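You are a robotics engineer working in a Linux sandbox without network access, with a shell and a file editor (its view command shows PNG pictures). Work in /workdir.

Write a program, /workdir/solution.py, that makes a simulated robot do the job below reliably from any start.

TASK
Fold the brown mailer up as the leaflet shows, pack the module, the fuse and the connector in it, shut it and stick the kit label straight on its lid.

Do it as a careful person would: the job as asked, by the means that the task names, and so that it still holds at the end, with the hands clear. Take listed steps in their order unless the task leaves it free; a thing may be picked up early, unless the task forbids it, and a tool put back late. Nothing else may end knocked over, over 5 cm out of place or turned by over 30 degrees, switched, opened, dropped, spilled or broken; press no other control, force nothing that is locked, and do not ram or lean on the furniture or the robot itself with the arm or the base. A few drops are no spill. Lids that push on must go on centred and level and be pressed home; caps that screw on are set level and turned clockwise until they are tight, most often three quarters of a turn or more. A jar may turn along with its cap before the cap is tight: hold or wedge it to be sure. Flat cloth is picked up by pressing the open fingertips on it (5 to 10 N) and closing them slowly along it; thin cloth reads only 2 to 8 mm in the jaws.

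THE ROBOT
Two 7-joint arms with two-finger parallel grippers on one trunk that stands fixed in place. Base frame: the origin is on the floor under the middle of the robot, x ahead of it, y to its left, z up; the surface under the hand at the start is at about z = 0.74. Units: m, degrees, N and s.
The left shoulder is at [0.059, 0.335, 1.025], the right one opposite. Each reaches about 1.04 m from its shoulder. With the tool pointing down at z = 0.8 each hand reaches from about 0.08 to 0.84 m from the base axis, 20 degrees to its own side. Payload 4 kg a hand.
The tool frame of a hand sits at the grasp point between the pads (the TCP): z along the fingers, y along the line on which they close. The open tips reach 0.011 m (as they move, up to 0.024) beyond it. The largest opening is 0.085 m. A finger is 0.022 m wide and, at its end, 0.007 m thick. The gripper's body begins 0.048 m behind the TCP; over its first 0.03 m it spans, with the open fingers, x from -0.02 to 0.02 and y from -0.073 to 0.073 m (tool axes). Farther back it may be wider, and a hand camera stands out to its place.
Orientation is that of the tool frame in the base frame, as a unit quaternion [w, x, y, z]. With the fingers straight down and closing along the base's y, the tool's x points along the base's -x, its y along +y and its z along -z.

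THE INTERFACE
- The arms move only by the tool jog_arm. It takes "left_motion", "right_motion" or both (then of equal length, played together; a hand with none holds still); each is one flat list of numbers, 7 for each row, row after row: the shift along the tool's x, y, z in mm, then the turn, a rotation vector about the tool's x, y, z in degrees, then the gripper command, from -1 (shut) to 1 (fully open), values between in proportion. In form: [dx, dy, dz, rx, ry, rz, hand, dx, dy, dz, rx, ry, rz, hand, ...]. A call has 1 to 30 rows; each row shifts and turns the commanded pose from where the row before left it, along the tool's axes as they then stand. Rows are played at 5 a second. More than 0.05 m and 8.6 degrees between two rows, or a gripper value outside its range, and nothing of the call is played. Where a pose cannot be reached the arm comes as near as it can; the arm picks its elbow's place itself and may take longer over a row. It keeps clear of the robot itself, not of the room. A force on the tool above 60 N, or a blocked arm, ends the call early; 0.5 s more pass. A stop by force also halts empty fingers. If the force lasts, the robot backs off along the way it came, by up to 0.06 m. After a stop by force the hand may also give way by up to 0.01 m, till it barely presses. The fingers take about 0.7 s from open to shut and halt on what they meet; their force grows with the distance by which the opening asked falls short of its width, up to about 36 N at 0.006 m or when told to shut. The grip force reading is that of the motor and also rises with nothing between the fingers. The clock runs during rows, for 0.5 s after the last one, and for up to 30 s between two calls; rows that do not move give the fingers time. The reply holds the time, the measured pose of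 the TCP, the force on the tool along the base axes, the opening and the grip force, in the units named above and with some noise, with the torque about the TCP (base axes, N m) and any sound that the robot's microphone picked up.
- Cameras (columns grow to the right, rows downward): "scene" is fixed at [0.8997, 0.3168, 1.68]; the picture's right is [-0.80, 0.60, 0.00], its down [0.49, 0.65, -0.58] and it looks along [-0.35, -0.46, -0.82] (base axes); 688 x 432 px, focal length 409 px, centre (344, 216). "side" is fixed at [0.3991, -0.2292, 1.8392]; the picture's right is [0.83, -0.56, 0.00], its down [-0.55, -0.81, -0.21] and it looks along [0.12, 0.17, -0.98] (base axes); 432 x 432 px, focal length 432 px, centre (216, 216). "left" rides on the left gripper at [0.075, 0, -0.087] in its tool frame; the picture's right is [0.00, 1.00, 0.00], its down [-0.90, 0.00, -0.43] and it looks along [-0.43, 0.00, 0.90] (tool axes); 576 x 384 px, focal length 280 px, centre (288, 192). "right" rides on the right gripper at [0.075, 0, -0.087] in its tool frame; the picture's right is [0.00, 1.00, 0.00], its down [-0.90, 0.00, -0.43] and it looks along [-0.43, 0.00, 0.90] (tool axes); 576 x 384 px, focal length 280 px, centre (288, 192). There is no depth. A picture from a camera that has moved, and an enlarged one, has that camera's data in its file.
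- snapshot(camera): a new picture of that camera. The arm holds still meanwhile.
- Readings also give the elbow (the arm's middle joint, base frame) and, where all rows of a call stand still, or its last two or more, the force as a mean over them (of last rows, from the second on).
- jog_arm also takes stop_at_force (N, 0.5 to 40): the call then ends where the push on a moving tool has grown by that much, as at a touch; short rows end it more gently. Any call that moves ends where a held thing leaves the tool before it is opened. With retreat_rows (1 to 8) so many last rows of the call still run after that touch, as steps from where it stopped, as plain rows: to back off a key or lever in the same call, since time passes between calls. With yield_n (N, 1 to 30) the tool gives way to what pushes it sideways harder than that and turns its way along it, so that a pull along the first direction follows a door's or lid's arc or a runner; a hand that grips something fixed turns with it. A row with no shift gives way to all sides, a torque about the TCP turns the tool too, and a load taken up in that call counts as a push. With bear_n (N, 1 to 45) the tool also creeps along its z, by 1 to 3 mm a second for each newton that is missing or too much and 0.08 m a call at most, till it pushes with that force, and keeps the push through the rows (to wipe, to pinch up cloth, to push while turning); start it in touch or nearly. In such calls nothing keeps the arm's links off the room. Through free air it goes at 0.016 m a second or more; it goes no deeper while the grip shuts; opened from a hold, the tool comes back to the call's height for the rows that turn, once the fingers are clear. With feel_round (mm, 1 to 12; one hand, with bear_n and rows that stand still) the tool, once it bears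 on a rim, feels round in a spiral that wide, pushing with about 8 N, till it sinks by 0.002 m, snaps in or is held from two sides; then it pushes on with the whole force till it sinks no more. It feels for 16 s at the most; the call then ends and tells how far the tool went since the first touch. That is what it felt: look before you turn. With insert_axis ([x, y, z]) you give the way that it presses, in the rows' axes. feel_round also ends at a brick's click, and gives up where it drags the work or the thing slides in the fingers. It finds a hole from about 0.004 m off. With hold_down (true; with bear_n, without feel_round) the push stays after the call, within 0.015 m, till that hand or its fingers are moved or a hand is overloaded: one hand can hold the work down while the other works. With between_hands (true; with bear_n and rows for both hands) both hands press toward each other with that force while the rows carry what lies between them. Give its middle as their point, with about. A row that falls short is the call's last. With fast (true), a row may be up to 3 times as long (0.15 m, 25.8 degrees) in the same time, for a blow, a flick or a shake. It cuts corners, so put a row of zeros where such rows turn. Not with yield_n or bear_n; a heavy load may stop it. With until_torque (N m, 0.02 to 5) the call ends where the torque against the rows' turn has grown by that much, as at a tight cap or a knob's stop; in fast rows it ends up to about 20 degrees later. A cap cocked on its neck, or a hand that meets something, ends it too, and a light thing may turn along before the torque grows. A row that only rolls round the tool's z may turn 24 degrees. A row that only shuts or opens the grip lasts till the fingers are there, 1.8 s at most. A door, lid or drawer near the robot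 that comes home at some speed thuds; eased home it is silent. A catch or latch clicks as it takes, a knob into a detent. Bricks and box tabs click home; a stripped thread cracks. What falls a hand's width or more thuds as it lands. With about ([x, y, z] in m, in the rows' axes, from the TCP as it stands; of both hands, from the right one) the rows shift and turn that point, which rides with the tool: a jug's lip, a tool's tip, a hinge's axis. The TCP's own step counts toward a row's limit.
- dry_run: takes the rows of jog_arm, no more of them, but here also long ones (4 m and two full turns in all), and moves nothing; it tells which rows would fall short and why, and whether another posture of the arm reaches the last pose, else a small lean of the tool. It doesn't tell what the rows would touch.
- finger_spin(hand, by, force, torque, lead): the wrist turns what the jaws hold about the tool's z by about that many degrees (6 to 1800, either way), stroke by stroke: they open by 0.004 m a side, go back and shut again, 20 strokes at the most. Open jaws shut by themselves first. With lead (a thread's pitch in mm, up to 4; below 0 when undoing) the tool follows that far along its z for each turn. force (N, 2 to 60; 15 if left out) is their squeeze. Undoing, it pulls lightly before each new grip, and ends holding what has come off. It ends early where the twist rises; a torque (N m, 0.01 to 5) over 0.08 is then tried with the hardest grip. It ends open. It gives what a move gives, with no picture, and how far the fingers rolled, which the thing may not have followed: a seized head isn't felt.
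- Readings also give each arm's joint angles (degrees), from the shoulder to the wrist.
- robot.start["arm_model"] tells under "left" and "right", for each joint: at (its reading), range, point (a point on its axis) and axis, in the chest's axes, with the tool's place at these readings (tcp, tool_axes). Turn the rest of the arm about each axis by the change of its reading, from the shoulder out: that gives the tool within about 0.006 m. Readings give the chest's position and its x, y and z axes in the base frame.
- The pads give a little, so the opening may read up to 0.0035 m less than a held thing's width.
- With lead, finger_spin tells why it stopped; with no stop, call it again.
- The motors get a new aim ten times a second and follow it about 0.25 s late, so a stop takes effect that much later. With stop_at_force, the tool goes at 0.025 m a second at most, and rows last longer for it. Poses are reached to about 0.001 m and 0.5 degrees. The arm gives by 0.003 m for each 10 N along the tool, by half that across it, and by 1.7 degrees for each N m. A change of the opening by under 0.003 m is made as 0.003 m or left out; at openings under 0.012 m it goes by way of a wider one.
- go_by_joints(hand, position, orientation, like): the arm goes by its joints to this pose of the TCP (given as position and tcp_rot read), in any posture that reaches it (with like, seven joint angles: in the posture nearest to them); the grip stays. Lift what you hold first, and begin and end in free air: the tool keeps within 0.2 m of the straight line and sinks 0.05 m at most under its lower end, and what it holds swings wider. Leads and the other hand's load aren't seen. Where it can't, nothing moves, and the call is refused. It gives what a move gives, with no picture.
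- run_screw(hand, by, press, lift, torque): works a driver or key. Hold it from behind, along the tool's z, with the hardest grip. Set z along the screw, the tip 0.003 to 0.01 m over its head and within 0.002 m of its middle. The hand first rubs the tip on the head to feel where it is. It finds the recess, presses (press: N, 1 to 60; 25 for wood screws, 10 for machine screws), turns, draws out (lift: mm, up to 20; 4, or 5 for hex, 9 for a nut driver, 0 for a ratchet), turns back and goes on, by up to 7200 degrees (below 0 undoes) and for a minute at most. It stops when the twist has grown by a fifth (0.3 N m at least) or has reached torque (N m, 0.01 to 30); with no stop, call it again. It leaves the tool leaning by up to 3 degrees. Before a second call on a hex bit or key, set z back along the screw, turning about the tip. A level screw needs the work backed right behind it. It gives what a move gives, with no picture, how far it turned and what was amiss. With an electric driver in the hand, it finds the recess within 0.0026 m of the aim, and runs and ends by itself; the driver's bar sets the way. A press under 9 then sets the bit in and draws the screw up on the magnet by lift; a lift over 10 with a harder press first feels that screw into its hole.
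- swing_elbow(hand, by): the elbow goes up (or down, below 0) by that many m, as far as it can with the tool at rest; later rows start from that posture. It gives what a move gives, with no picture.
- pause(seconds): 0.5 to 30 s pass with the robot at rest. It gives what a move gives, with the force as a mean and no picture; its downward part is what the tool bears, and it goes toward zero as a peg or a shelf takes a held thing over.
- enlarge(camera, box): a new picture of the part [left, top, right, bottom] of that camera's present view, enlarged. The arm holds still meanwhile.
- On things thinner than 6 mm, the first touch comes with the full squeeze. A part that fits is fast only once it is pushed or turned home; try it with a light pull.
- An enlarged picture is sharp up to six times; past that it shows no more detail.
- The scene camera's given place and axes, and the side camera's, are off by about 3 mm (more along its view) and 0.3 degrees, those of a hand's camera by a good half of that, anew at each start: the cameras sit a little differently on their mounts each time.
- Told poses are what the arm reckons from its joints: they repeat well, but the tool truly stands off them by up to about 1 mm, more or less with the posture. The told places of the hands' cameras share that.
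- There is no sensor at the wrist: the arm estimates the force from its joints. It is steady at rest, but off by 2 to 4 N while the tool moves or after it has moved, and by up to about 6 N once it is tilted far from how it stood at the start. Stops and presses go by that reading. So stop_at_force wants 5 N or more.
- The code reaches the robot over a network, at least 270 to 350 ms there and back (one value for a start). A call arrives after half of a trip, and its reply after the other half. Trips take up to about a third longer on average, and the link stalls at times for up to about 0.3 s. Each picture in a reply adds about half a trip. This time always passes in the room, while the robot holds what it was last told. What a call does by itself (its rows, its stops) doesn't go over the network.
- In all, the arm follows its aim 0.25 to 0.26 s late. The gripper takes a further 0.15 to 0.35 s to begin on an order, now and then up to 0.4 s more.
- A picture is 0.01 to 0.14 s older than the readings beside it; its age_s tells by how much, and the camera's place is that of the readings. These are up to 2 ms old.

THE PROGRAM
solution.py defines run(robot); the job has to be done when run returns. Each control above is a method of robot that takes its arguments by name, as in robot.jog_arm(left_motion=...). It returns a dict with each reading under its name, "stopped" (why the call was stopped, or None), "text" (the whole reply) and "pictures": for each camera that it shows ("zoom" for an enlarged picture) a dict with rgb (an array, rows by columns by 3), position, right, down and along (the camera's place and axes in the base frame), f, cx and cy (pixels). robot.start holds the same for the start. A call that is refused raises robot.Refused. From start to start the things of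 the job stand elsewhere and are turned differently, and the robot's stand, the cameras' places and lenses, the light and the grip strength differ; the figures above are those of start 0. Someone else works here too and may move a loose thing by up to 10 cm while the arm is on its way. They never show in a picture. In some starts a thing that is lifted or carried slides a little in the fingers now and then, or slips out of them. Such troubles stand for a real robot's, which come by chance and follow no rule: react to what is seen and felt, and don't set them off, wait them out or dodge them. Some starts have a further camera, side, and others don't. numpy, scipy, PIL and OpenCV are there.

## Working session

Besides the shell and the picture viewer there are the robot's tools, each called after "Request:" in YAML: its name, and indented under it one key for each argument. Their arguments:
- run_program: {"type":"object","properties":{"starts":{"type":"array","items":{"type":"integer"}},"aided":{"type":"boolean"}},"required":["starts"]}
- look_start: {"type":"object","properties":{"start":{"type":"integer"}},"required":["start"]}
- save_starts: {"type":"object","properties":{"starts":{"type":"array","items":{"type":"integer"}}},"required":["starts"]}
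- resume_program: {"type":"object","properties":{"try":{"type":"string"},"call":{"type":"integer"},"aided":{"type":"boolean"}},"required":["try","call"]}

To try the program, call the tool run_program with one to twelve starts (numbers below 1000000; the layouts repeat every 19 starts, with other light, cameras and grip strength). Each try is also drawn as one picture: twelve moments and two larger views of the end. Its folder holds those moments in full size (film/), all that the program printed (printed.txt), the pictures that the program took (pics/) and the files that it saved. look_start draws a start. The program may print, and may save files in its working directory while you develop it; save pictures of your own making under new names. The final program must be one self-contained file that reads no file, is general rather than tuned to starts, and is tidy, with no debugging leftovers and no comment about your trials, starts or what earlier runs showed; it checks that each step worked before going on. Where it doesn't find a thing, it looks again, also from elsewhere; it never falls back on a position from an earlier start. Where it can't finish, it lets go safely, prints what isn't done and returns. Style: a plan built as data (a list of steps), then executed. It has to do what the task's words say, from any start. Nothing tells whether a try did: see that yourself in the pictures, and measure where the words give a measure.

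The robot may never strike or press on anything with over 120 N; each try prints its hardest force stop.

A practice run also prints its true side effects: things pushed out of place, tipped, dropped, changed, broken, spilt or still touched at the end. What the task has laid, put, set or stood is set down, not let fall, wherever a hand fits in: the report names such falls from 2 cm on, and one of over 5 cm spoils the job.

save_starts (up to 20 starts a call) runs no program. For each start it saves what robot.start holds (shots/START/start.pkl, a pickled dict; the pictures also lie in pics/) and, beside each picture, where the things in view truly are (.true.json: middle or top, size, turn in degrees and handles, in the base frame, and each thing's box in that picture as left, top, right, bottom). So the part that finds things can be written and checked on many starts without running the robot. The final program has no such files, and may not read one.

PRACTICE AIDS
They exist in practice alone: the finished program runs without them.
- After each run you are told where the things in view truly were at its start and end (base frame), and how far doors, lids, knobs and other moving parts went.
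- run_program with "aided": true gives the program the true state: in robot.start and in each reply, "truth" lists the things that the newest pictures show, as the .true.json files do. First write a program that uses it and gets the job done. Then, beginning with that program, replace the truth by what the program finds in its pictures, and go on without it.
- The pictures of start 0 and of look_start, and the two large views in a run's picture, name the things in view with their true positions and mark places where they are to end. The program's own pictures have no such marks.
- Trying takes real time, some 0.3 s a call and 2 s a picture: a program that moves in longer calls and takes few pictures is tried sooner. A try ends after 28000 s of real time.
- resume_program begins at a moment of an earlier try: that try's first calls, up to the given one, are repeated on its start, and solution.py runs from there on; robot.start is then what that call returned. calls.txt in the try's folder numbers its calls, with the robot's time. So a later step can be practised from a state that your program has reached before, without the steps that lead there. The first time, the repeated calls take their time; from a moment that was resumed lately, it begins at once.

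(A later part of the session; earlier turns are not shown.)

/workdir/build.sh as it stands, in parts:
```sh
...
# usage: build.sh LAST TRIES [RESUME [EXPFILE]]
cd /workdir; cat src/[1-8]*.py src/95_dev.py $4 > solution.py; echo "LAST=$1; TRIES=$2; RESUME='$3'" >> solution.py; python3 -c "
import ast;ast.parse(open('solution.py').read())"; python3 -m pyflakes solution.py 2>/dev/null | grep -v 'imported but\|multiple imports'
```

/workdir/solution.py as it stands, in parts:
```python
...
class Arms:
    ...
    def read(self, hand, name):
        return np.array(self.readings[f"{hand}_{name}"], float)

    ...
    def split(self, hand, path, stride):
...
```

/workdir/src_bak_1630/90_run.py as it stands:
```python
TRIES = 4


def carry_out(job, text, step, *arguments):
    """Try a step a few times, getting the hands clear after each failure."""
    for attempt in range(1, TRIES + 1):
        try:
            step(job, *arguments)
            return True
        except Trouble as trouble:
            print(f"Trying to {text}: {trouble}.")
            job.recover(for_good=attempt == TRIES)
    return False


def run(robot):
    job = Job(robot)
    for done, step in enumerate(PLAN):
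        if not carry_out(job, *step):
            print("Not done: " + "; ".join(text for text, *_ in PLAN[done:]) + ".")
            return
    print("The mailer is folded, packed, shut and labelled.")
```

Request:
resume_program:
  try: "100_start63"
  call: 544
  aided: true

```text
start 63: the program ran to its end; ended at 1485 s after 11 calls; force stops 1, the hardest at 66 N; side effects: none; picture: runs/101_start63/film.png
truly, at the start (base frame, m): brown mailer middle [0.419, 0.086, 0.741], turned -116.0 degrees; module middle [0.575, 0.404, 0.749], turned -169.0 degrees; brown mailer inside top [0.422, 0.084, 0.743], turned -116.0 degrees; fuse middle [0.515, 0.331, 0.75], turned -153.0 degrees; connector middle [0.632, 0.279, 0.751], turned -178.0 degrees; kit label middle [0.522, -0.324, 0.815], turned -66.0 degrees; brown mailer left inner wall middle [0.5, 0.251, 0.741], turned to 0.0 degrees (shut 90.0, open 0.0); brown mailer left wall top middle [0.486, 0.223, 0.741], turned to 0.0 degrees (shut 90.0, open 0.0); brown mailer right back ear middle [0.445, -0.052, 0.741], turned to 0.0 degrees (shut 90.0, open 0.0); brown mailer right lid wing middle [0.528, -0.08, 0.741], turned to 0.0 degrees (shut 90.0, open 0.0); brown mailer left outer wall middle [0.472, 0.194, 0.741], turned to -0.0 degrees (shut 90.0, open 0.0); brown mailer left front ear middle [0.393, 0.224, 0.741], turned to -0.0 degrees (shut 90.0, open 0.0); brown mailer right outer wall middle [0.366, -0.022, 0.741], turned to -0.0 degrees (shut 90.0, open 0.0); brown mailer right wall top middle [0.352, -0.051, 0.741], turned to 0.0 degrees (shut 90.0, open 0.0); brown mailer right inner wall middle [0.338, -0.079, 0.741], turned to 0.0 degrees (shut 90.0, open 0.0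); brown mailer back wall middle [0.496, 0.048, 0.741], turned to -0.0 degrees (shut 90.0, open 0.0)
truly, at the end (base frame, m): brown mailer middle [0.344, 0.073, 0.741], turned 109.0 degrees; module middle [0.541, -0.132, 0.749], turned -168.0 degrees; brown mailer inside top [0.34, 0.072, 0.743], turned 109.0 degrees; fuse middle [0.341, -0.199, 0.75], turned -155.0 degrees; connector middle [0.562, 0.013, 0.751], turned 180.0 degrees; kit label middle [0.532, -0.341, 0.815], turned -59.0 degrees; label feeder middle [0.573, -0.317, 0.777], turned -59.0 degrees; brown mailer right lid wing middle [0.254, 0.149, 0.855], turned to -1.1 degrees (shut 90.0, open 0.0); brown mailer right wall top middle [0.315, 0.156, 0.8], turned to 86.7 degrees (shut 90.0, open 0.0); brown mailer right outer wall middle [0.314, 0.159, 0.771], turned to 89.5 degrees (shut 90.0, open 0.0); brown mailer right inner wall middle [0.316, 0.153, 0.771], turned to 92.5 degrees (shut 90.0, open 0.0); brown mailer tuck flap middle [0.283, 0.052, 0.934], turned to -1.3 degrees (shut 90.0, open 0.0); green lead middle [0.499, -0.61, 0.743]; green plug middle [0.356, -0.588, 0.746], turned -90.0 degrees; brown mailer lid middle [0.287, 0.054, 0.854], turned to -2.3 degrees (shut 90.0, open 0.0); brown mailer front wall middle [0.397, 0.092, 0.77], turned to 89.8 degrees (shut 90.0, open 0.0)
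truly, parts that move: brown mailer left inner wall turns from 90 (shut) to 0 (open) degrees: 0 at the start, 0 to 92.4 on the way, 92.2 at the end; brown mailer left wall top turns from 90 (shut) to 0 (open) degrees: 0 at the start, 0 to 92.4 on the way, 87 at the end; brown mailer right back ear turns from 90 (shut) to 0 (open) degrees: 0 at the start, 0 to 0 on the way, 0 at the end; brown mailer right lid wing turns from 90 (shut) to 0 (open) degrees: 0 at the start, -1.3 to 0 on the way, -1.1 at the end; brown mailer left outer wall turns from 90 (shut) to 0 (open) degrees: -0 at the start, -0 to 90.1 on the way, 89.5 at the end; brown mailer left front ear turns from 90 (shut) to 0 (open) degrees: -0 at the start, -0 to 89.7 on the way, 89.5 at the end; brown mailer right outer wall turns from 90 (shut) to 0 (open) degrees: -0 at the start, -0 to 89.5 on the way, 89.5 at the end; brown mailer right wall top turns from 90 (shut) to 0 (open) degrees: 0 at the start, 0 to 93.1 on the way, 86.7 at the end
21 trouble: the mailer doesn't look as it should
```

```bash
cd /workdir; cut -c1-230 runs/101_start63/log.txt | head -30
```

```text
left [ 105.6    8.2  131.9  120.4  168.6  -57.7 -148.1]
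right [ 4.7 16.7 12.8 92.8 -6.3 67.8 23.2]
  #546 JOINTS go_by_joints left [0, -4, 14, 119, -1, 56, 15]
left [ -0.2  -3.8  14.1 119.4  -0.9  55.9  15.2]
right [ 4.6 16.7 12.8 92.8 -6.3 67.8 23.2]
== 21 press the label down #546 t=1448 [3, 33, 145] [18, -33, 143]
  #555 l (417,30,450) err 73.3 -43.0 -19.2 mis 765 L90/-2
  #555 TROUBLE the mailer doesn't look as it should ['press_label', 'update', 'update']
```

```bash
cd /workdir; cat > clean.sh <<'E'
#!/bin/bash
cd /workdir; python3 - <<'P'
import glob,re
s=''.join(open(f).read() for f in sorted(glob.glob('src/[1-8]*.py'))+['src/90_run.py'])
s=re.sub(r'\n+(# -{20,} )',r'\n\n\n\1',s).rstrip()+'\n'
open('solution.py','w').write(s)
L=s.split('\n'); print(len(L),'lines; long:',[i+1 for i,l in enumerate(L) if len(l)>100])
P
python3 -m pyflakes solution.py; python3 -m pycodestyle --max-line-length=100 solution.py 2>&1 | head; md5sum solution.py
E
chmod +x clean.sh; ./clean.sh; grep -n "truth\|open(\|pickle\|TR(\|log(" solution.py; python3 - <<'E'
import ast,re
s=open('/workdir/solution.py').read(); t=ast.parse(s)
names=[n.name for n in ast.walk(t) if isinstance(n,(ast.FunctionDef,ast.ClassDef))]+[x.id for n in t.body if isinstance(n,ast.Assign) for tg in n.targets for x in ast.walk(tg) if isinstance(x,ast.Name)]
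print('unused:',[n for n in names if len(re.findall(r'\b'+n+r'\b',s))<2])
E
tail -55 solution.py
```

```text
1858 lines; long: []
python3.13: No module named pycodestyle
1a63f92033dc8ebcde3a0607aece1319  solution.py
433:        red, blue = np.log(rgb[..., 0] / rgb[..., 1]), np.log(rgb[..., 2] / rgb[..., 1])
unused: ['run']
        self.rest("left")
        self.sight.update([view])
        x, y, yaw = self.sight.fit_label(view, label_place(self.sight.frame()))
        if max(abs(x), abs(y)) > 15 or abs(yaw) > 5:
            raise Trouble("the label isn't straight on the lid")


# ---------------------------------------------------------------- the plan

PLAN = [
    ("find the mailer, the parts and the label", Job.survey),
    ("bring the blank within reach", Job.draw_near),
    ("make room to work", Job.clear_way),
    ("lay the blank sideways", Job.lay_sideways),
    ("raise the back wall", Job.raise_back),
    ("raise the front wall", Job.raise_front),
    ("turn the lid towards the robot", Job.turn_to_robot),
    ("fold in the first two ears", Job.fold_ears, 1),
    ("fold in the other two ears", Job.fold_ears, -1),
    ("raise the first side wall", Job.raise_side, -1),
    ("raise the other side wall", Job.raise_side, 1),
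    ("roll in the first side wall", Job.lock_side, 1, 2),
    ("roll in the other side wall", Job.lock_side, -1, 4),
    ("pack the module", Job.pack, "module", 0),
    ("pack the fuse", Job.pack, "fuse", -53),
    ("pack the connector", Job.pack, "connector", 53),
    ("fold the lid's first wing", Job.fold_wing, 1),
    ("fold the lid's other wing", Job.fold_wing, -1),
    ("fold the flap", Job.fold_flap),
    ("shut the lid", Job.shut_lid),
    ("lay the label on the lid", Job.lay_label),
    ("press the label down", Job.press_label),
]
TRIES = 6


def carry_out(job, text, step, *arguments):
    """Try a step a few times, getting the hands clear after each failure."""
    for attempt in range(1, TRIES + 1):
        try:
            step(job, *arguments)
            return True
        except Trouble as trouble:
            print(f"Trying to {text}: {trouble}.")
            job.recover(for_good=attempt == TRIES)
    return False


def run(robot):
    job = Job(robot)
    for done, step in enumerate(PLAN):
        if not carry_out(job, *step):
            print("Not done: " + "; ".join(text for text, *_ in PLAN[done:]) + ".")
            return
    print("The mailer is folded, packed, shut and labelled.")
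python3.13: No module named pyflakes
```

```bash
cd /workdir; cat > tmp/lint.py <<'E'
import ast,builtins,symtable,re
src=open('/workdir/solution.py').read(); top=symtable.symtable(src,'s','exec')
defined={s.get_name() for s in top.get_symbols() if s.is_assigned() or s.is_imported() or s.is_namespace()}
used=set()
def walk(t):
    for s in t.get_symbols():
        n=s.get_name()
        if s.is_referenced() and (s.is_global() or t is top):
            used.add(n)
            if n not in defined and not hasattr(builtins,n): print('undefined',n,'in',t.get_name())
    for c in t.get_children(): walk(c)
walk(top); print('unused globals',defined-used)
tree=ast.parse(src)
for f in ast.walk(tree):
    if isinstance(f,ast.FunctionDef):
        st={n.id for n in ast.walk(f) if isinstance(n,ast.Name) and isinstance(n.ctx,ast.Store)}|{a.arg for a in f.args.args}
        ld={n.id for n in ast.walk(f) if isinstance(n,ast.Name) and isinstance(n.ctx,ast.Load)}
        if st-ld-{'_','self'}: print('unused local',f.name,st-ld-{'_','self'})
meth={n.name for n in ast.walk(tree) if isinstance(n,ast.FunctionDef)}|{n.attr for n in ast.walk(tree) if isinstance(n,ast.Attribute) and isinstance(n.ctx,ast.Store)}|{'PLACE','MOUNTS'}
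for n in ast.walk(tree):
    if isinstance(n,ast.Attribute) and isinstance(n.value,ast.Name) and n.value.id in('self','arms','sight','job','Job') and n.attr not in meth|{'at','axes','_replace'}: print('attr?',n.attr,n.lineno)
E
sed -i 's/^python3 -m pyflakes.*/python3 tmp\/lint.py; md5sum solution.py/' clean.sh; ./clean.sh; cp solution.py tmp/clean_v1.py
```

```text
1858 lines; long: []
unused globals {'run'}
unused local search {'stats'}
unused local fold_ears {'arms'}
1a63f92033dc8ebcde3a0607aece1319  solution.py
```

Request:
run_program:
  starts: [1007,1010,1012,1016,1019,1020,1021,1022,1023,1024]

```text
start 1007: the program ran to its end; ended at 1379 s after 500 calls; force stops 0; side effects: none; picture: runs/102_start1007/film.png
truly, at the start (base frame, m): brown mailer middle [0.513, -0.129, 0.741], turned -67.0 degrees; module middle [0.537, 0.188, 0.749], turned -176.0 degrees; brown mailer inside top [0.517, -0.128, 0.743], turned -67.0 degrees; fuse middle [0.585, 0.272, 0.75], turned 85.0 degrees; connector middle [0.705, 0.143, 0.751], turned -105.0 degrees; kit label middle [0.488, -0.445, 0.815], turned -123.0 degrees; brown mailer right front ear middle [0.479, -0.265, 0.741], turned to -0.0 degrees (shut 90.0, open 0.0); brown mailer right outer wall middle [0.559, -0.24, 0.741], turned to -0.0 degrees (shut 90.0, open 0.0); brown mailer right wall top middle [0.572, -0.27, 0.741], turned to 0.0 degrees (shut 90.0, open 0.0); brown mailer front wall middle [0.435, -0.162, 0.741], turned to 0.0 degrees (shut 90.0, open 0.0); brown mailer right inner wall middle [0.584, -0.299, 0.741], turned to 0.0 degrees (shut 90.0, open 0.0); brown mailer right back ear middle [0.634, -0.201, 0.741], turned to 0.0 degrees (shut 90.0, open 0.0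); brown mailer back wall middle [0.592, -0.096, 0.741], turned to -0.0 degrees (shut 90.0, open 0.0); label feeder middle [0.528, -0.47, 0.777], turned -123.0 degrees; brown mailer left front ear middle [0.392, -0.058, 0.741], turned to -0.0 degrees (shut 90.0, open 0.0); brown mailer left outer wall middle [0.467, -0.018, 0.741], turned to -0.0 degrees (shut 90.0, open 0.0)
truly, at the end (base frame, m): brown mailer middle [0.5, -0.01, 0.741], turned 91.0 degrees; module middle [0.499, -0.013, 0.752], turned -179.0 degrees; brown mailer inside top [0.496, -0.01, 0.743], turned 91.0 degrees; fuse middle [0.499, -0.064, 0.753], turned 2.0 degrees; kit label middle [0.498, -0.008, 0.799], turned -88.0 degrees; label feeder middle [0.528, -0.47, 0.777], turned -123.0 degrees; brown mailer left wall top middle [0.501, -0.098, 0.799], turned to 91.1 degrees (shut 90.0, open 0.0); brown mailer left back ear middle [0.47, -0.098, 0.769], turned to 89.5 degrees (shut 90.0, open 0.0); brown mailer right wall top middle [0.499, 0.078, 0.799], turned to 92.5 degrees (shut 90.0, open 0.0); brown mailer left outer wall middle [0.501, -0.101, 0.771], turned to 89.5 degrees (shut 90.0, open 0.0); brown mailer left inner wall middle [0.501, -0.094, 0.771], turned to 88.2 degrees (shut 90.0, open 0.0); brown mailer left lid wing middle [0.501, -0.089, 0.776], turned to 91.6 degrees (shut 90.0, open 0.0); brown mailer right back ear middle [0.468, 0.077, 0.769], turned to 89.5 degrees (shut 90.0, open 0.0); brown mailer right outer wall middle [0.499, 0.081, 0.771], turned to 89.5 degrees (shut 90.0, open 0.0); brown mailer left front ear middle [0.533, -0.097, 0.769], turned to 89.5 degrees (shut 90.0, open 0.0); brown mailer right inner wall middle [0.499, 0.074, 0.771], turned to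 86.8 degrees (shut 90.0, open 0.0)
truly, parts that move: brown mailer right front ear turns from 90 (shut) to 0 (open) degrees: -0 at the start, -57 to 154.1 on the way, 89.5 at the end; brown mailer right outer wall turns from 90 (shut) to 0 (open) degrees: -0 at the start, -0 to 90.5 on the way, 89.5 at the end; brown mailer right wall top turns from 90 (shut) to 0 (open) degrees: 0 at the start, 0 to 99 on the way, 92.5 at the end; brown mailer front wall turns from 90 (shut) to 0 (open) degrees: 0 at the start, 0 to 154.4 on the way, 89.3 at the end; brown mailer right inner wall turns from 90 (shut) to 0 (open) degrees: 0 at the start, 0 to 109.1 on the way, 86.8 at the end; brown mailer right back ear turns from 90 (shut) to 0 (open) degrees: 0 at the start, -36.4 to 153.5 on the way, 89.5 at the end; brown mailer back wall turns from 90 (shut) to 0 (open) degrees: -0 at the start, -0 to 148.8 on the way, 91.2 at the end; brown mailer left front ear turns from 90 (shut) to 0 (open) degrees: -0 at the start, -57 to 154.4 on the way, 89.5 at the end
The mailer is folded, packed, shut and labelled.

start 1010: the program ran to its end; ended at 1363 s after 500 calls; force stops 0; side effects: none; picture: runs/102_start1010/film.png
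truly, at the start (base frame, m): brown mailer middle [0.531, -0.097, 0.741], turned -99.0 degrees; module middle [0.51, 0.223, 0.749], turned 53.0 degrees; brown mailer inside top [0.535, -0.097, 0.743], turned -99.0 degrees; fuse middle [0.58, 0.363, 0.75], turned 25.0 degrees; connector middle [0.666, 0.168, 0.751], turned 119.0 degrees; kit label middle [0.495, -0.454, 0.815], turned -119.0 degrees; brown mailer left inner wall middle [0.561, 0.085, 0.741], turned to 0.0 degrees (shut 90.0, open 0.0); brown mailer left wall top middle [0.556, 0.054, 0.741], turned to 0.0 degrees (shut 90.0, open 0.0); brown mailer left front ear middle [0.466, 0.028, 0.741], turned to -0.0 degrees (shut 90.0, open 0.0); brown mailer left outer wall middle [0.551, 0.022, 0.741], turned to -0.0 degrees (shut 90.0, open 0.0); brown mailer right inner wall middle [0.502, -0.279, 0.741], turned to 0.0 degrees (shut 90.0, open 0.0); brown mailer right wall top middle [0.507, -0.247, 0.741], turned to 0.0 degrees (shut 90.0, open 0.0); brown mailer right outer wall middle [0.512, -0.215, 0.741], turned to -0.0 degrees (shut 90.0, open 0.0); brown mailer right front ear middle [0.43, -0.194, 0.741], turned to -0.0 degrees (shut 90.0, open 0.0); brown mailer right back ear middle [0.597, -0.221, 0.741], turned to 0.0 degrees (shut 90.0, open 0.0); brown mailer left back ear middle [0.633, 0.001, 0.741], turned to 0.0 degrees (shut 90.0, open 0.0)
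truly, at the end (base frame, m): brown mailer middle [0.519, 0.008, 0.741], turned 90.0 degrees; module middle [0.516, 0.006, 0.752], turned 0.0 degrees; brown mailer inside top [0.515, 0.008, 0.743], turned 90.0 degrees; fuse middle [0.515, -0.045, 0.753], turned 0.0 degrees; connector middle [0.516, 0.061, 0.754], turned 177.0 degrees; kit label middle [0.514, 0.007, 0.799], turned -89.0 degrees; label feeder middle [0.537, -0.477, 0.777], turned -119.0 degrees; brown mailer right wall top middle [0.519, 0.096, 0.799], turned to 92.5 degrees (shut 90.0, open 0.0); brown mailer right back ear middle [0.488, 0.096, 0.769], turned to 89.5 degrees (shut 90.0, open 0.0); brown mailer left wall top middle [0.518, -0.079, 0.799], turned to 91.7 degrees (shut 90.0, open 0.0); brown mailer right outer wall middle [0.519, 0.1, 0.771], turned to 89.5 degrees (shut 90.0, open 0.0); brown mailer right inner wall middle [0.519, 0.092, 0.771], turned to 86.8 degrees (shut 90.0, open 0.0); brown mailer right lid wing middle [0.518, 0.086, 0.776], turned to 94.3 degrees (shut 90.0, open 0.0); brown mailer left back ear middle [0.487, -0.079, 0.769], turned to 89.5 degrees (shut 90.0, open 0.0); brown mailer left outer wall middle [0.518, -0.083, 0.771], turned to 89.5 degrees (shut 90.0, open 0.0); brown mailer right front ear middle [0.551, 0.096, 0.769], turned to 89.5 degrees (shut 90.0, open 0.0)
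truly, parts that move: brown mailer left inner wall turns from 90 (shut) to 0 (open) degrees: 0 at the start, 0 to 97.1 on the way, 87.6 at the end; brown mailer left wall top turns from 90 (shut) to 0 (open) degrees: 0 at the start, 0 to 98.1 on the way, 91.7 at the end; brown mailer left front ear turns from 90 (shut) to 0 (open) degrees: -0 at the start, -54.5 to 150.7 on the way, 89.5 at the end; brown mailer left outer wall turns from 90 (shut) to 0 (open) degrees: -0 at the start, -0 to 90.5 on the way, 89.5 at the end; brown mailer right inner wall turns from 90 (shut) to 0 (open) degrees: 0 at the start, 0 to 110.1 on the way, 86.8 at the end; brown mailer right wall top turns from 90 (shut) to 0 (open) degrees: 0 at the start, 0 to 98.6 on the way, 92.5 at the end; brown mailer right outer wall turns from 90 (shut) to 0 (open) degrees: -0 at the start, -0 to 90.5 on the way, 89.5 at the end; brown mailer right front ear turns from 90 (shut) to 0 (open) degrees: -0 at the start, -54.5 to 154.4 on the way, 89.5 at the end
The mailer is folded, packed, shut and labelled.

start 1012: the program ran to its end; ended at 1360 s after 512 calls; force stops 0; side effects: none; picture: runs/102_start1012/film.png
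truly, at the start (base frame, m): brown mailer middle [0.288, 0.003, 0.741], turned -88.0 degrees; module middle [0.372, 0.314, 0.749], turned 131.0 degrees; brown mailer inside top [0.292, 0.003, 0.743], turned -88.0 degrees; fuse middle [0.484, 0.216, 0.75], turned -40.0 degrees; connector middle [0.501, 0.307, 0.751], turned 129.0 degrees; kit label middle [0.458, -0.321, 0.815], turned -124.0 degrees; brown mailer back wall middle [0.374, 0.006, 0.741], turned to -0.0 degrees (shut 90.0, open 0.0); brown mailer right back ear middle [0.376, -0.106, 0.741], turned to 0.0 degrees (shut 90.0, open 0.0); brown mailer lid middle [0.458, 0.009, 0.741], turned to -0.0 degrees (shut 90.0, open 0.0); brown mailer right lid wing middle [0.462, -0.092, 0.741], turned to 0.0 degrees (shut 90.0, open 0.0); brown mailer right outer wall middle [0.292, -0.117, 0.741], turned to -0.0 degrees (shut 90.0, open 0.0); brown mailer right wall top middle [0.294, -0.149, 0.741], turned to 0.0 degrees (shut 90.0, open 0.0); brown mailer right inner wall middle [0.295, -0.181, 0.741], turned to 0.0 degrees (shut 90.0, open 0.0); brown mailer left back ear middle [0.369, 0.118, 0.741], turned to 0.0 degrees (shut 90.0, open 0.0); brown mailer left lid wing middle [0.455, 0.11, 0.741], turned to 0.0 degrees (shut 90.0, open 0.0); brown mailer tuck flap middle [0.538, 0.012, 0.741], turned to -0.0 degrees (shut 90.0, open 0.0)
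truly, at the end (base frame, m): brown mailer middle [0.41, 0.059, 0.741], turned 89.0 degrees; module middle [0.41, 0.058, 0.752], turned 179.0 degrees; brown mailer inside top [0.406, 0.059, 0.743], turned 89.0 degrees; fuse middle [0.407, 0.007, 0.753], turned 1.0 degrees; connector middle [0.409, 0.113, 0.754], turned 175.0 degrees; kit label middle [0.406, 0.06, 0.799], turned -90.0 degrees; label feeder middle [0.498, -0.347, 0.777], turned -124.0 degrees; brown mailer right wall top middle [0.411, 0.147, 0.799], turned to 93.6 degrees (shut 90.0, open 0.0); brown mailer right outer wall middle [0.411, 0.15, 0.771], turned to 89.5 degrees (shut 90.0, open 0.0); brown mailer right back ear middle [0.38, 0.147, 0.769], turned to 89.5 degrees (shut 90.0, open 0.0); brown mailer right lid wing middle [0.411, 0.138, 0.776], turned to 91.8 degrees (shut 90.0, open 0.0); brown mailer right inner wall middle [0.411, 0.143, 0.771], turned to 85.6 degrees (shut 90.0, open 0.0); brown mailer right front ear middle [0.443, 0.146, 0.769], turned to 89.5 degrees (shut 90.0, open 0.0); brown mailer lid middle [0.409, 0.059, 0.797], turned to 91.3 degrees (shut 90.0, open 0.0); brown mailer back wall middle [0.354, 0.06, 0.771], turned to 91.1 degrees (shut 90.0, open 0.0); brown mailer left wall top middle [0.408, -0.028, 0.799], turned to 91.7 degrees (shut 90.0, open 0.0)
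truly, parts that move: brown mailer back wall turns from 90 (shut) to 0 (open) degrees: -0 at the start, -0 to 149.4 on the way, 91.1 at the end; brown mailer right back ear turns from 90 (shut) to 0 (open) degrees: 0 at the start, -38.7 to 153.9 on the way, 89.5 at the end; brown mailer lid turns from 90 (shut) to 0 (open) degrees: -0 at the start, -20.1 to 91.3 on the way, 91.3 at the end; brown mailer right lid wing turns from 90 (shut) to 0 (open) degrees: 0 at the start, -6.3 to 155.3 on the way, 91.8 at the end; brown mailer right outer wall turns from 90 (shut) to 0 (open) degrees: -0 at the start, -0 to 90.5 on the way, 89.5 at the end; brown mailer right wall top turns from 90 (shut) to 0 (open) degrees: 0 at the start, 0 to 98.1 on the way, 93.6 at the end; brown mailer right inner wall turns from 90 (shut) to 0 (open) degrees: 0 at the start, 0 to 99 on the way, 85.6 at the end; brown mailer left back ear turns from 90 (shut) to 0 (open) degrees: 0 at the start, -38.7 to 155.4 on the way, 89.5 at the end
The mailer is folded, packed, shut and labelled.

start 1016: the program ran to its end; ended at 1397 s after 508 calls; force stops 0; side effects: none; picture: runs/102_start1016/film.png
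truly, at the start (base frame, m): brown mailer middle [0.461, -0.043, 0.741], turned 141.0 degrees; module middle [0.5, 0.316, 0.749], turned -69.0 degrees; brown mailer inside top [0.459, -0.046, 0.743], turned 141.0 degrees; fuse middle [0.397, 0.313, 0.75], turned -158.0 degrees; connector middle [0.555, 0.176, 0.751], turned -126.0 degrees; kit label middle [0.324, -0.421, 0.815], turned -55.0 degrees; brown mailer left outer wall middle [0.554, -0.119, 0.741], turned to -0.0 degrees (shut 90.0, open 0.0); brown mailer left wall top middle [0.579, -0.139, 0.741], turned to 0.0 degrees (shut 90.0, open 0.0); brown mailer left back ear middle [0.494, -0.179, 0.741], turned to 0.0 degrees (shut 90.0, open 0.0); brown mailer left inner wall middle [0.603, -0.16, 0.741], turned to 0.0 degrees (shut 90.0, open 0.0); brown mailer left front ear middle [0.601, -0.049, 0.741], turned to -0.0 degrees (shut 90.0, open 0.0); brown mailer back wall middle [0.407, -0.109, 0.741], turned to -0.0 degrees (shut 90.0, open 0.0); brown mailer front wall middle [0.515, 0.023, 0.741], turned to 0.0 degrees (shut 90.0, open 0.0); brown mailer left lid wing middle [0.431, -0.238, 0.741], turned to 0.0 degrees (shut 90.0, open 0.0); brown mailer lid middle [0.354, -0.173, 0.741], turned to -0.0 degrees (shut 90.0, open 0.0); leaflet middle [0.795, -0.02, 0.873], turned -96.0 degrees
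truly, at the end (base frame, m): brown mailer middle [0.484, 0.014, 0.741], turned 92.0 degrees; module middle [0.483, 0.012, 0.752], turned 2.0 degrees; brown mailer inside top [0.48, 0.014, 0.743], turned 92.0 degrees; fuse middle [0.483, -0.04, 0.753], turned -177.0 degrees; connector middle [0.479, 0.067, 0.754], turned -178.0 degrees; kit label middle [0.482, 0.012, 0.799], turned -87.0 degrees; label feeder middle [0.364, -0.393, 0.777], turned -55.0 degrees; brown mailer right wall top middle [0.481, 0.102, 0.799], turned to 92.5 degrees (shut 90.0, open 0.0); brown mailer right back ear middle [0.45, 0.101, 0.769], turned to 89.5 degrees (shut 90.0, open 0.0); brown mailer right outer wall middle [0.481, 0.105, 0.771], turned to 89.5 degrees (shut 90.0, open 0.0); brown mailer right inner wall middle [0.481, 0.098, 0.771], turned to 86.8 degrees (shut 90.0, open 0.0); brown mailer right lid wing middle [0.481, 0.093, 0.776], turned to 91.9 degrees (shut 90.0, open 0.0); brown mailer left wall top middle [0.487, -0.074, 0.8], turned to 90.1 degrees (shut 90.0, open 0.0); brown mailer right front ear middle [0.513, 0.103, 0.77], turned to 89.5 degrees (shut 90.0, open 0.0); brown mailer left back ear middle [0.456, -0.075, 0.769], turned to 89.5 degrees (shut 90.0, open 0.0); brown mailer left outer wall middle [0.487, -0.077, 0.771], turned to 89.5 degrees (shut 90.0, open 0.0)
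truly, parts that move: brown mailer left outer wall turns from 90 (shut) to 0 (open) degrees: -0 at the start, -0 to 90.5 on the way, 89.5 at the end; brown mailer left wall top turns from 90 (shut) to 0 (open) degrees: 0 at the start, 0 to 98 on the way, 90.1 at the end; brown mailer left back ear turns from 90 (shut) to 0 (open) degrees: 0 at the start, -38.7 to 157.2 on the way, 89.5 at the end; brown mailer left inner wall turns from 90 (shut) to 0 (open) degrees: 0 at the start, 0 to 109.1 on the way, 89.1 at the end; brown mailer left front ear turns from 90 (shut) to 0 (open) degrees: -0 at the start, -61.2 to 152.4 on the way, 89.5 at the end; brown mailer back wall turns from 90 (shut) to 0 (open) degrees: -0 at the start, -0 to 149.4 on the way, 91.3 at the end; brown mailer front wall turns from 90 (shut) to 0 (open) degrees: 0 at the start, 0 to 155.6 on the way, 89.1 at the end; brown mailer left lid wing turns from 90 (shut) to 0 (open) degrees: 0 at the start, -1.4 to 156 on the way, 92.7 at the end
Trying to make room to work: the connector isn't in the fingers.
The mailer is folded, packed, shut and labelled.

start 1019: the program ran to its end; ended at 1301 s after 479 calls; force stops 0; side effects: none; picture: runs/102_start1019/film.png
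truly, at the start (base frame, m): brown mailer middle [0.342, 0.019, 0.741], turned -81.0 degrees; module middle [0.39, 0.364, 0.749], turned -174.0 degrees; brown mailer inside top [0.346, 0.02, 0.743], turned -81.0 degrees; fuse middle [0.551, 0.325, 0.75], turned 159.0 degrees; connector middle [0.47, 0.302, 0.751], turned -73.0 degrees; kit label middle [0.293, -0.362, 0.815], turned -51.0 degrees; brown mailer right lid wing middle [0.526, -0.053, 0.741], turned to 0.0 degrees (shut 90.0, open 0.0); brown mailer right back ear middle [0.443, -0.078, 0.741], turned to 0.0 degrees (shut 90.0, open 0.0); leaflet middle [0.744, 0.001, 0.873], turned -90.0 degrees; brown mailer lid middle [0.509, 0.046, 0.741], turned to -0.0 degrees (shut 90.0, open 0.0); brown mailer right wall top middle [0.366, -0.131, 0.741], turned to 0.0 degrees (shut 90.0, open 0.0); brown mailer right inner wall middle [0.371, -0.162, 0.741], turned to 0.0 degrees (shut 90.0, open 0.0); brown mailer right outer wall middle [0.361, -0.099, 0.741], turned to -0.0 degrees (shut 90.0, open 0.0); brown mailer tuck flap middle [0.589, 0.059, 0.741], turned to -0.0 degrees (shut 90.0, open 0.0); brown mailer back wall middle [0.427, 0.033, 0.741], turned to -0.0 degrees (shut 90.0, open 0.0); brown mailer left lid wing middle [0.494, 0.146, 0.741], turned to 0.0 degrees (shut 90.0, open 0.0)
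truly, at the end (base frame, m): brown mailer middle [0.458, 0.024, 0.741], turned 91.0 degrees; module middle [0.456, 0.02, 0.752], turned -179.0 degrees; brown mailer inside top [0.454, 0.024, 0.743], turned 91.0 degrees; fuse middle [0.455, -0.032, 0.753], turned -178.0 degrees; connector middle [0.46, 0.075, 0.754], turned 1.0 degrees; kit label middle [0.457, 0.023, 0.799], turned -89.0 degrees; label feeder middle [0.331, -0.332, 0.777], turned -51.0 degrees; brown mailer right wall top middle [0.457, 0.111, 0.799], turned to 92.3 degrees (shut 90.0, open 0.0); brown mailer right back ear middle [0.426, 0.111, 0.769], turned to 89.5 degrees (shut 90.0, open 0.0); brown mailer right outer wall middle [0.457, 0.115, 0.771], turned to 89.5 degrees (shut 90.0, open 0.0); brown mailer right inner wall middle [0.457, 0.108, 0.771], turned to 86.9 degrees (shut 90.0, open 0.0); brown mailer right lid wing middle [0.457, 0.102, 0.776], turned to 93.1 degrees (shut 90.0, open 0.0); green plug middle [0.306, -0.638, 0.746], turned -90.0 degrees; brown mailer right front ear middle [0.489, 0.112, 0.77], turned to 89.5 degrees (shut 90.0, open 0.0); brown mailer left wall top middle [0.459, -0.064, 0.799], turned to 91.7 degrees (shut 90.0, open 0.0); green lead middle [0.449, -0.66, 0.743]
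truly, parts that move: brown mailer right lid wing turns from 90 (shut) to 0 (open) degrees: 0 at the start, 0 to 157.6 on the way, 93.1 at the end; brown mailer right back ear turns from 90 (shut) to 0 (open) degrees: 0 at the start, -37.2 to 152.9 on the way, 89.5 at the end; brown mailer lid turns from 90 (shut) to 0 (open) degrees: -0 at the start, -19.7 to 91.3 on the way, 91.2 at the end; brown mailer right wall top turns from 90 (shut) to 0 (open) degrees: 0 at the start, 0 to 97.7 on the way, 92.3 at the end; brown mailer right inner wall turns from 90 (shut) to 0 (open) degrees: 0 at the start, 0 to 110.7 on the way, 86.9 at the end; brown mailer right outer wall turns from 90 (shut) to 0 (open) degrees: -0 at the start, -0 to 90.5 on the way, 89.5 at the end; brown mailer tuck flap turns from 90 (shut) to 0 (open) degrees: -0 at the start, -0.7 to 102.7 on the way, 88.4 at the end; brown mailer back wall turns from 90 (shut) to 0 (open) degrees: -0 at the start, -0 to 149 on the way, 91.2 at the end
The mailer is folded, packed, shut and labelled.

start 1020: the program ran to its end; ended at 1306 s after 487 calls; force stops 0; side effects: none; picture: runs/102_start1020/film.png
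truly, at the start (base frame, m): brown mailer middle [0.527, 0.026, 0.741], turned -45.0 degrees; module middle [0.498, 0.41, 0.749], turned 43.0 degrees; brown mailer inside top [0.529, 0.028, 0.743], turned -45.0 degrees; fuse middle [0.493, 0.294, 0.75], turned 167.0 degrees; connector middle [0.594, 0.303, 0.751], turned 148.0 degrees; kit label middle [0.444, -0.363, 0.815], turned -94.0 degrees; brown mailer right front ear middle [0.547, -0.113, 0.741], turned to -0.0 degrees (shut 90.0, open 0.0); brown mailer right outer wall middle [0.612, -0.059, 0.741], turned to -0.0 degrees (shut 90.0, open 0.0); brown mailer front wall middle [0.467, -0.035, 0.741], turned to 0.0 degrees (shut 90.0, open 0.0); brown mailer right wall top middle [0.635, -0.082, 0.741], turned to 0.0 degrees (shut 90.0, open 0.0); brown mailer right inner wall middle [0.658, -0.104, 0.741], turned to 0.0 degrees (shut 90.0, open 0.0); label feeder middle [0.492, -0.367, 0.777], turned -94.0 degrees; brown mailer left back ear middle [0.506, 0.164, 0.741], turned to 0.0 degrees (shut 90.0, open 0.0); brown mailer left lid wing middle [0.575, 0.218, 0.741], turned to 0.0 degrees (shut 90.0, open 0.0); brown mailer right back ear middle [0.666, 0.006, 0.741], turned to 0.0 degrees (shut 90.0, open 0.0); brown mailer left inner wall middle [0.396, 0.155, 0.741], turned to 0.0 degrees (shut 90.0, open 0.0)
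truly, at the end (base frame, m): brown mailer middle [0.523, 0.047, 0.741], turned 90.0 degrees; module middle [0.521, 0.045, 0.752], turned 0.0 degrees; brown mailer inside top [0.519, 0.048, 0.743], turned 90.0 degrees; fuse middle [0.52, -0.006, 0.753], turned -180.0 degrees; connector middle [0.522, 0.1, 0.754], turned 178.0 degrees; kit label middle [0.521, 0.047, 0.799], turned -88.0 degrees; label feeder middle [0.492, -0.367, 0.777], turned -94.0 degrees; brown mailer right wall top middle [0.523, 0.135, 0.799], turned to 91.7 degrees (shut 90.0, open 0.0); brown mailer right back ear middle [0.492, 0.135, 0.769], turned to 89.5 degrees (shut 90.0, open 0.0); brown mailer right outer wall middle [0.524, 0.139, 0.771], turned to 89.5 degrees (shut 90.0, open 0.0); green plug middle [0.406, -0.638, 0.746], turned -90.0 degrees; brown mailer right inner wall middle [0.523, 0.131, 0.771], turned to 87.6 degrees (shut 90.0, open 0.0); brown mailer right lid wing middle [0.523, 0.126, 0.776], turned to 93.4 degrees (shut 90.0, open 0.0); brown mailer right front ear middle [0.555, 0.135, 0.769], turned to 89.5 degrees (shut 90.0, open 0.0); green plug middle [0.406, -0.682, 0.746], turned -90.0 degrees; brown mailer lid middle [0.523, 0.047, 0.797], turned to 91.3 degrees (shut 90.0, open 0.0)
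truly, parts that move: brown mailer right front ear turns from 90 (shut) to 0 (open) degrees: -0 at the start, -56.9 to 155.9 on the way, 89.5 at the end; brown mailer right outer wall turns from 90 (shut) to 0 (open) degrees: -0 at the start, -0 to 90.5 on the way, 89.5 at the end; brown mailer front wall turns from 90 (shut) to 0 (open) degrees: 0 at the start, 0 to 154.4 on the way, 89.3 at the end; brown mailer right wall top turns from 90 (shut) to 0 (open) degrees: 0 at the start, 0 to 98.8 on the way, 91.7 at the end; brown mailer right inner wall turns from 90 (shut) to 0 (open) degrees: 0 at the start, 0 to 109.9 on the way, 87.6 at the end; brown mailer left back ear turns from 90 (shut) to 0 (open) degrees: 0 at the start, -40.8 to 158.3 on the way, 89.5 at the end; brown mailer left lid wing turns from 90 (shut) to 0 (open) degrees: 0 at the start, -1.5 to 153.8 on the way, 91.3 at the end; brown mailer right back ear turns from 90 (shut) to 0 (open) degrees: 0 at the start, -40.8 to 154.5 on the way, 89.5 at the end
The mailer is folded, packed, shut and labelled.

start 1021: the program ran to its end; ended at 1369 s after 507 calls; force stops 0; side effects: none; picture: runs/102_start1021/film.png
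truly, at the start (base frame, m): brown mailer middle [0.533, 0.073, 0.741], turned -111.0 degrees; module middle [0.692, 0.408, 0.749], turned 132.0 degrees; brown mailer inside top [0.537, 0.071, 0.743], turned -111.0 degrees; fuse middle [0.501, 0.385, 0.75], turned 21.0 degrees; connector middle [0.437, 0.29, 0.751], turned 9.0 degrees; kit label middle [0.447, -0.357, 0.815], turned -109.0 degrees; brown mailer right inner wall middle [0.466, -0.099, 0.741], turned to 0.0 degrees (shut 90.0, open 0.0); brown mailer right wall top middle [0.478, -0.069, 0.741], turned to 0.0 degrees (shut 90.0, open 0.0); brown mailer right outer wall middle [0.49, -0.039, 0.741], turned to -0.0 degrees (shut 90.0, open 0.0); brown mailer left inner wall middle [0.6, 0.244, 0.741], turned to 0.0 degrees (shut 90.0, open 0.0); brown mailer right front ear middle [0.414, -0.002, 0.741], turned to -0.0 degrees (shut 90.0, open 0.0); brown mailer right back ear middle [0.571, -0.063, 0.741], turned to 0.0 degrees (shut 90.0, open 0.0); brown mailer left wall top middle [0.588, 0.214, 0.741], turned to 0.0 degrees (shut 90.0, open 0.0); brown mailer left front ear middle [0.495, 0.208, 0.741], turned to -0.0 degrees (shut 90.0, open 0.0); brown mailer left outer wall middle [0.577, 0.184, 0.741], turned to -0.0 degrees (shut 90.0, open 0.0); brown mailer right lid wing middle [0.655, -0.083, 0.741], turned to 0.0 degrees (shut 90.0, open 0.0)
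truly, at the end (base frame, m): brown mailer middle [0.52, 0.047, 0.741], turned 91.0 degrees; module middle [0.518, 0.045, 0.752], turned -179.0 degrees; brown mailer inside top [0.516, 0.047, 0.743], turned 91.0 degrees; fuse middle [0.517, -0.007, 0.753], turned 2.0 degrees; connector middle [0.522, 0.1, 0.754], turned 0.0 degrees; kit label middle [0.518, 0.045, 0.799], turned -88.0 degrees; label feeder middle [0.492, -0.373, 0.777], turned -109.0 degrees; brown mailer right wall top middle [0.519, 0.134, 0.799], turned to 91.5 degrees (shut 90.0, open 0.0); brown mailer right back ear middle [0.488, 0.134, 0.769], turned to 89.5 degrees (shut 90.0, open 0.0); brown mailer right outer wall middle [0.518, 0.138, 0.771], turned to 89.5 degrees (shut 90.0, open 0.0); brown mailer right lid wing middle [0.518, 0.126, 0.776], turned to 90.6 degrees (shut 90.0, open 0.0); brown mailer right inner wall middle [0.519, 0.131, 0.771], turned to 87.8 degrees (shut 90.0, open 0.0); brown mailer right front ear middle [0.55, 0.135, 0.769], turned to 89.5 degrees (shut 90.0, open 0.0); green plug middle [0.456, -0.688, 0.746], turned -90.0 degrees; brown mailer lid middle [0.52, 0.047, 0.797], turned to 91.2 degrees (shut 90.0, open 0.0); brown mailer back wall middle [0.464, 0.046, 0.771], turned to 91.2 degrees (shut 90.0, open 0.0)
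truly, parts that move: brown mailer right inner wall turns from 90 (shut) to 0 (open) degrees: 0 at the start, 0 to 109.5 on the way, 87.8 at the end; brown mailer right wall top turns from 90 (shut) to 0 (open) degrees: 0 at the start, 0 to 98.8 on the way, 91.5 at the end; brown mailer right outer wall turns from 90 (shut) to 0 (open) degrees: -0 at the start, -0 to 90.5 on the way, 89.5 at the end; brown mailer left inner wall turns from 90 (shut) to 0 (open) degrees: 0 at the start, 0 to 110.5 on the way, 88.9 at the end; brown mailer right front ear turns from 90 (shut) to 0 (open) degrees: -0 at the start, -55.7 to 154.6 on the way, 89.5 at the end; brown mailer right back ear turns from 90 (shut) to 0 (open) degrees: 0 at the start, -36.2 to 154.6 on the way, 89.5 at the end; brown mailer left wall top turns from 90 (shut) to 0 (open) degrees: 0 at the start, 0 to 98.7 on the way, 90.4 at the end; brown mailer left front ear turns from 90 (shut) to 0 (open) degrees: -0 at the start, -55.7 to 154.2 on the way, 89.5 at the end
The mailer is folded, packed, shut and labelled.

start 1022: the program ran to its end; ended at 1392 s after 508 calls; force stops 0; side effects: none; picture: runs/102_start1022/film.png
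truly, at the start (base frame, m): brown mailer middle [0.462, -0.095, 0.741], turned 67.0 degrees; module middle [0.409, 0.411, 0.749], turned 168.0 degrees; brown mailer inside top [0.458, -0.094, 0.743], turned 67.0 degrees; fuse middle [0.362, 0.254, 0.75], turned -119.0 degrees; connector middle [0.475, 0.176, 0.751], turned 127.0 degrees; kit label middle [0.437, -0.381, 0.815], turned -82.0 degrees; brown mailer back wall middle [0.383, -0.062, 0.741], turned to -0.0 degrees (shut 90.0, open 0.0); brown mailer left outer wall middle [0.415, -0.206, 0.741], turned to -0.0 degrees (shut 90.0, open 0.0); brown mailer front wall middle [0.54, -0.129, 0.741], turned to 0.0 degrees (shut 90.0, open 0.0); brown mailer left back ear middle [0.34, -0.166, 0.741], turned to 0.0 degrees (shut 90.0, open 0.0); brown mailer left front ear middle [0.495, -0.232, 0.741], turned to -0.0 degrees (shut 90.0, open 0.0); brown mailer left wall top middle [0.402, -0.236, 0.741], turned to 0.0 degrees (shut 90.0, open 0.0); brown mailer right outer wall middle [0.509, 0.015, 0.741], turned to -0.0 degrees (shut 90.0, open 0.0); brown mailer right back ear middle [0.429, 0.041, 0.741], turned to 0.0 degrees (shut 90.0, open 0.0); brown mailer left inner wall middle [0.389, -0.265, 0.741], turned to 0.0 degrees (shut 90.0, open 0.0); brown mailer lid middle [0.306, -0.029, 0.741], turned to -0.0 degrees (shut 90.0, open 0.0)
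truly, at the end (base frame, m): brown mailer middle [0.431, 0.035, 0.741], turned 90.0 degrees; module middle [0.43, 0.032, 0.752], turned 180.0 degrees; brown mailer inside top [0.427, 0.035, 0.743], turned 90.0 degrees; fuse middle [0.427, -0.018, 0.753], turned -180.0 degrees; connector middle [0.43, 0.087, 0.754], turned 179.0 degrees; kit label middle [0.43, 0.031, 0.799], turned -90.0 degrees; label feeder middle [0.484, -0.374, 0.777], turned -82.0 degrees; brown mailer right wall top middle [0.432, 0.122, 0.799], turned to 93.3 degrees (shut 90.0, open 0.0); brown mailer right outer wall middle [0.432, 0.126, 0.771], turned to 89.5 degrees (shut 90.0, open 0.0); brown mailer right back ear middle [0.401, 0.122, 0.769], turned to 89.5 degrees (shut 90.0, open 0.0); brown mailer right inner wall middle [0.432, 0.119, 0.771], turned to 86.0 degrees (shut 90.0, open 0.0); brown mailer right lid wing middle [0.432, 0.113, 0.776], turned to 93.5 degrees (shut 90.0, open 0.0); brown mailer right front ear middle [0.464, 0.122, 0.77], turned to 89.5 degrees (shut 90.0, open 0.0); brown mailer left wall top middle [0.431, -0.053, 0.8], turned to 90.2 degrees (shut 90.0, open 0.0); brown mailer left outer wall middle [0.431, -0.056, 0.771], turned to 89.5 degrees (shut 90.0, open 0.0); brown mailer lid middle [0.431, 0.035, 0.797], turned to 91.1 degrees (shut 90.0, open 0.0)
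truly, parts that move: brown mailer back wall turns from 90 (shut) to 0 (open) degrees: -0 at the start, -0 to 150.5 on the way, 91.3 at the end; brown mailer left outer wall turns from 90 (shut) to 0 (open) degrees: -0 at the start, -0 to 90.5 on the way, 89.5 at the end; brown mailer front wall turns from 90 (shut) to 0 (open) degrees: 0 at the start, 0 to 153.4 on the way, 89.1 at the end; brown mailer left back ear turns from 90 (shut) to 0 (open) degrees: 0 at the start, -43 to 158.3 on the way, 89.5 at the end; brown mailer left front ear turns from 90 (shut) to 0 (open) degrees: -0 at the start, -53.6 to 152 on the way, 89.5 at the end; brown mailer left wall top turns from 90 (shut) to 0 (open) degrees: 0 at the start, 0 to 98 on the way, 90.2 at the end; brown mailer right outer wall turns from 90 (shut) to 0 (open) degrees: -0 at the start, -0 to 90.5 on the way, 89.5 at the end; brown mailer right back ear turns from 90 (shut) to 0 (open) degrees: 0 at the start, -43 to 154.5 on the way, 89.5 at the end
Trying to make room to work: the connector isn't in the fingers.
The mailer is folded, packed, shut and labelled.

start 1023: the program ran to its end; ended at 1347 s after 512 calls; force stops 0; side effects: none; picture: runs/102_start1023/film.png
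truly, at the start (base frame, m): brown mailer middle [0.354, 0.113, 0.741], turned -107.0 degrees; module middle [0.381, 0.503, 0.749], turned 46.0 degrees; brown mailer inside top [0.358, 0.112, 0.743], turned -107.0 degrees; fuse middle [0.305, 0.359, 0.75], turned 29.0 degrees; connector middle [0.51, 0.33, 0.751], turned 156.0 degrees; kit label middle [0.28, -0.229, 0.815], turned -113.0 degrees; brown mailer back wall middle [0.436, 0.088, 0.741], turned to -0.0 degrees (shut 90.0, open 0.0); brown mailer lid middle [0.516, 0.063, 0.741], turned to -0.0 degrees (shut 90.0, open 0.0); brown mailer right back ear middle [0.401, -0.019, 0.741], turned to 0.0 degrees (shut 90.0, open 0.0); brown mailer right lid wing middle [0.486, -0.034, 0.741], turned to 0.0 degrees (shut 90.0, open 0.0); brown mailer left back ear middle [0.468, 0.195, 0.741], turned to 0.0 degrees (shut 90.0, open 0.0); brown mailer left lid wing middle [0.547, 0.158, 0.741], turned to 0.0 degrees (shut 90.0, open 0.0); brown mailer tuck flap middle [0.592, 0.039, 0.741], turned to -0.0 degrees (shut 90.0, open 0.0); brown mailer right outer wall middle [0.318, -0.001, 0.741], turned to -0.0 degrees (shut 90.0, open 0.0); brown mailer left outer wall middle [0.39, 0.228, 0.741], turned to -0.0 degrees (shut 90.0, open 0.0); brown mailer right wall top middle [0.308, -0.032, 0.741], turned to 0.0 degrees (shut 90.0, open 0.0)
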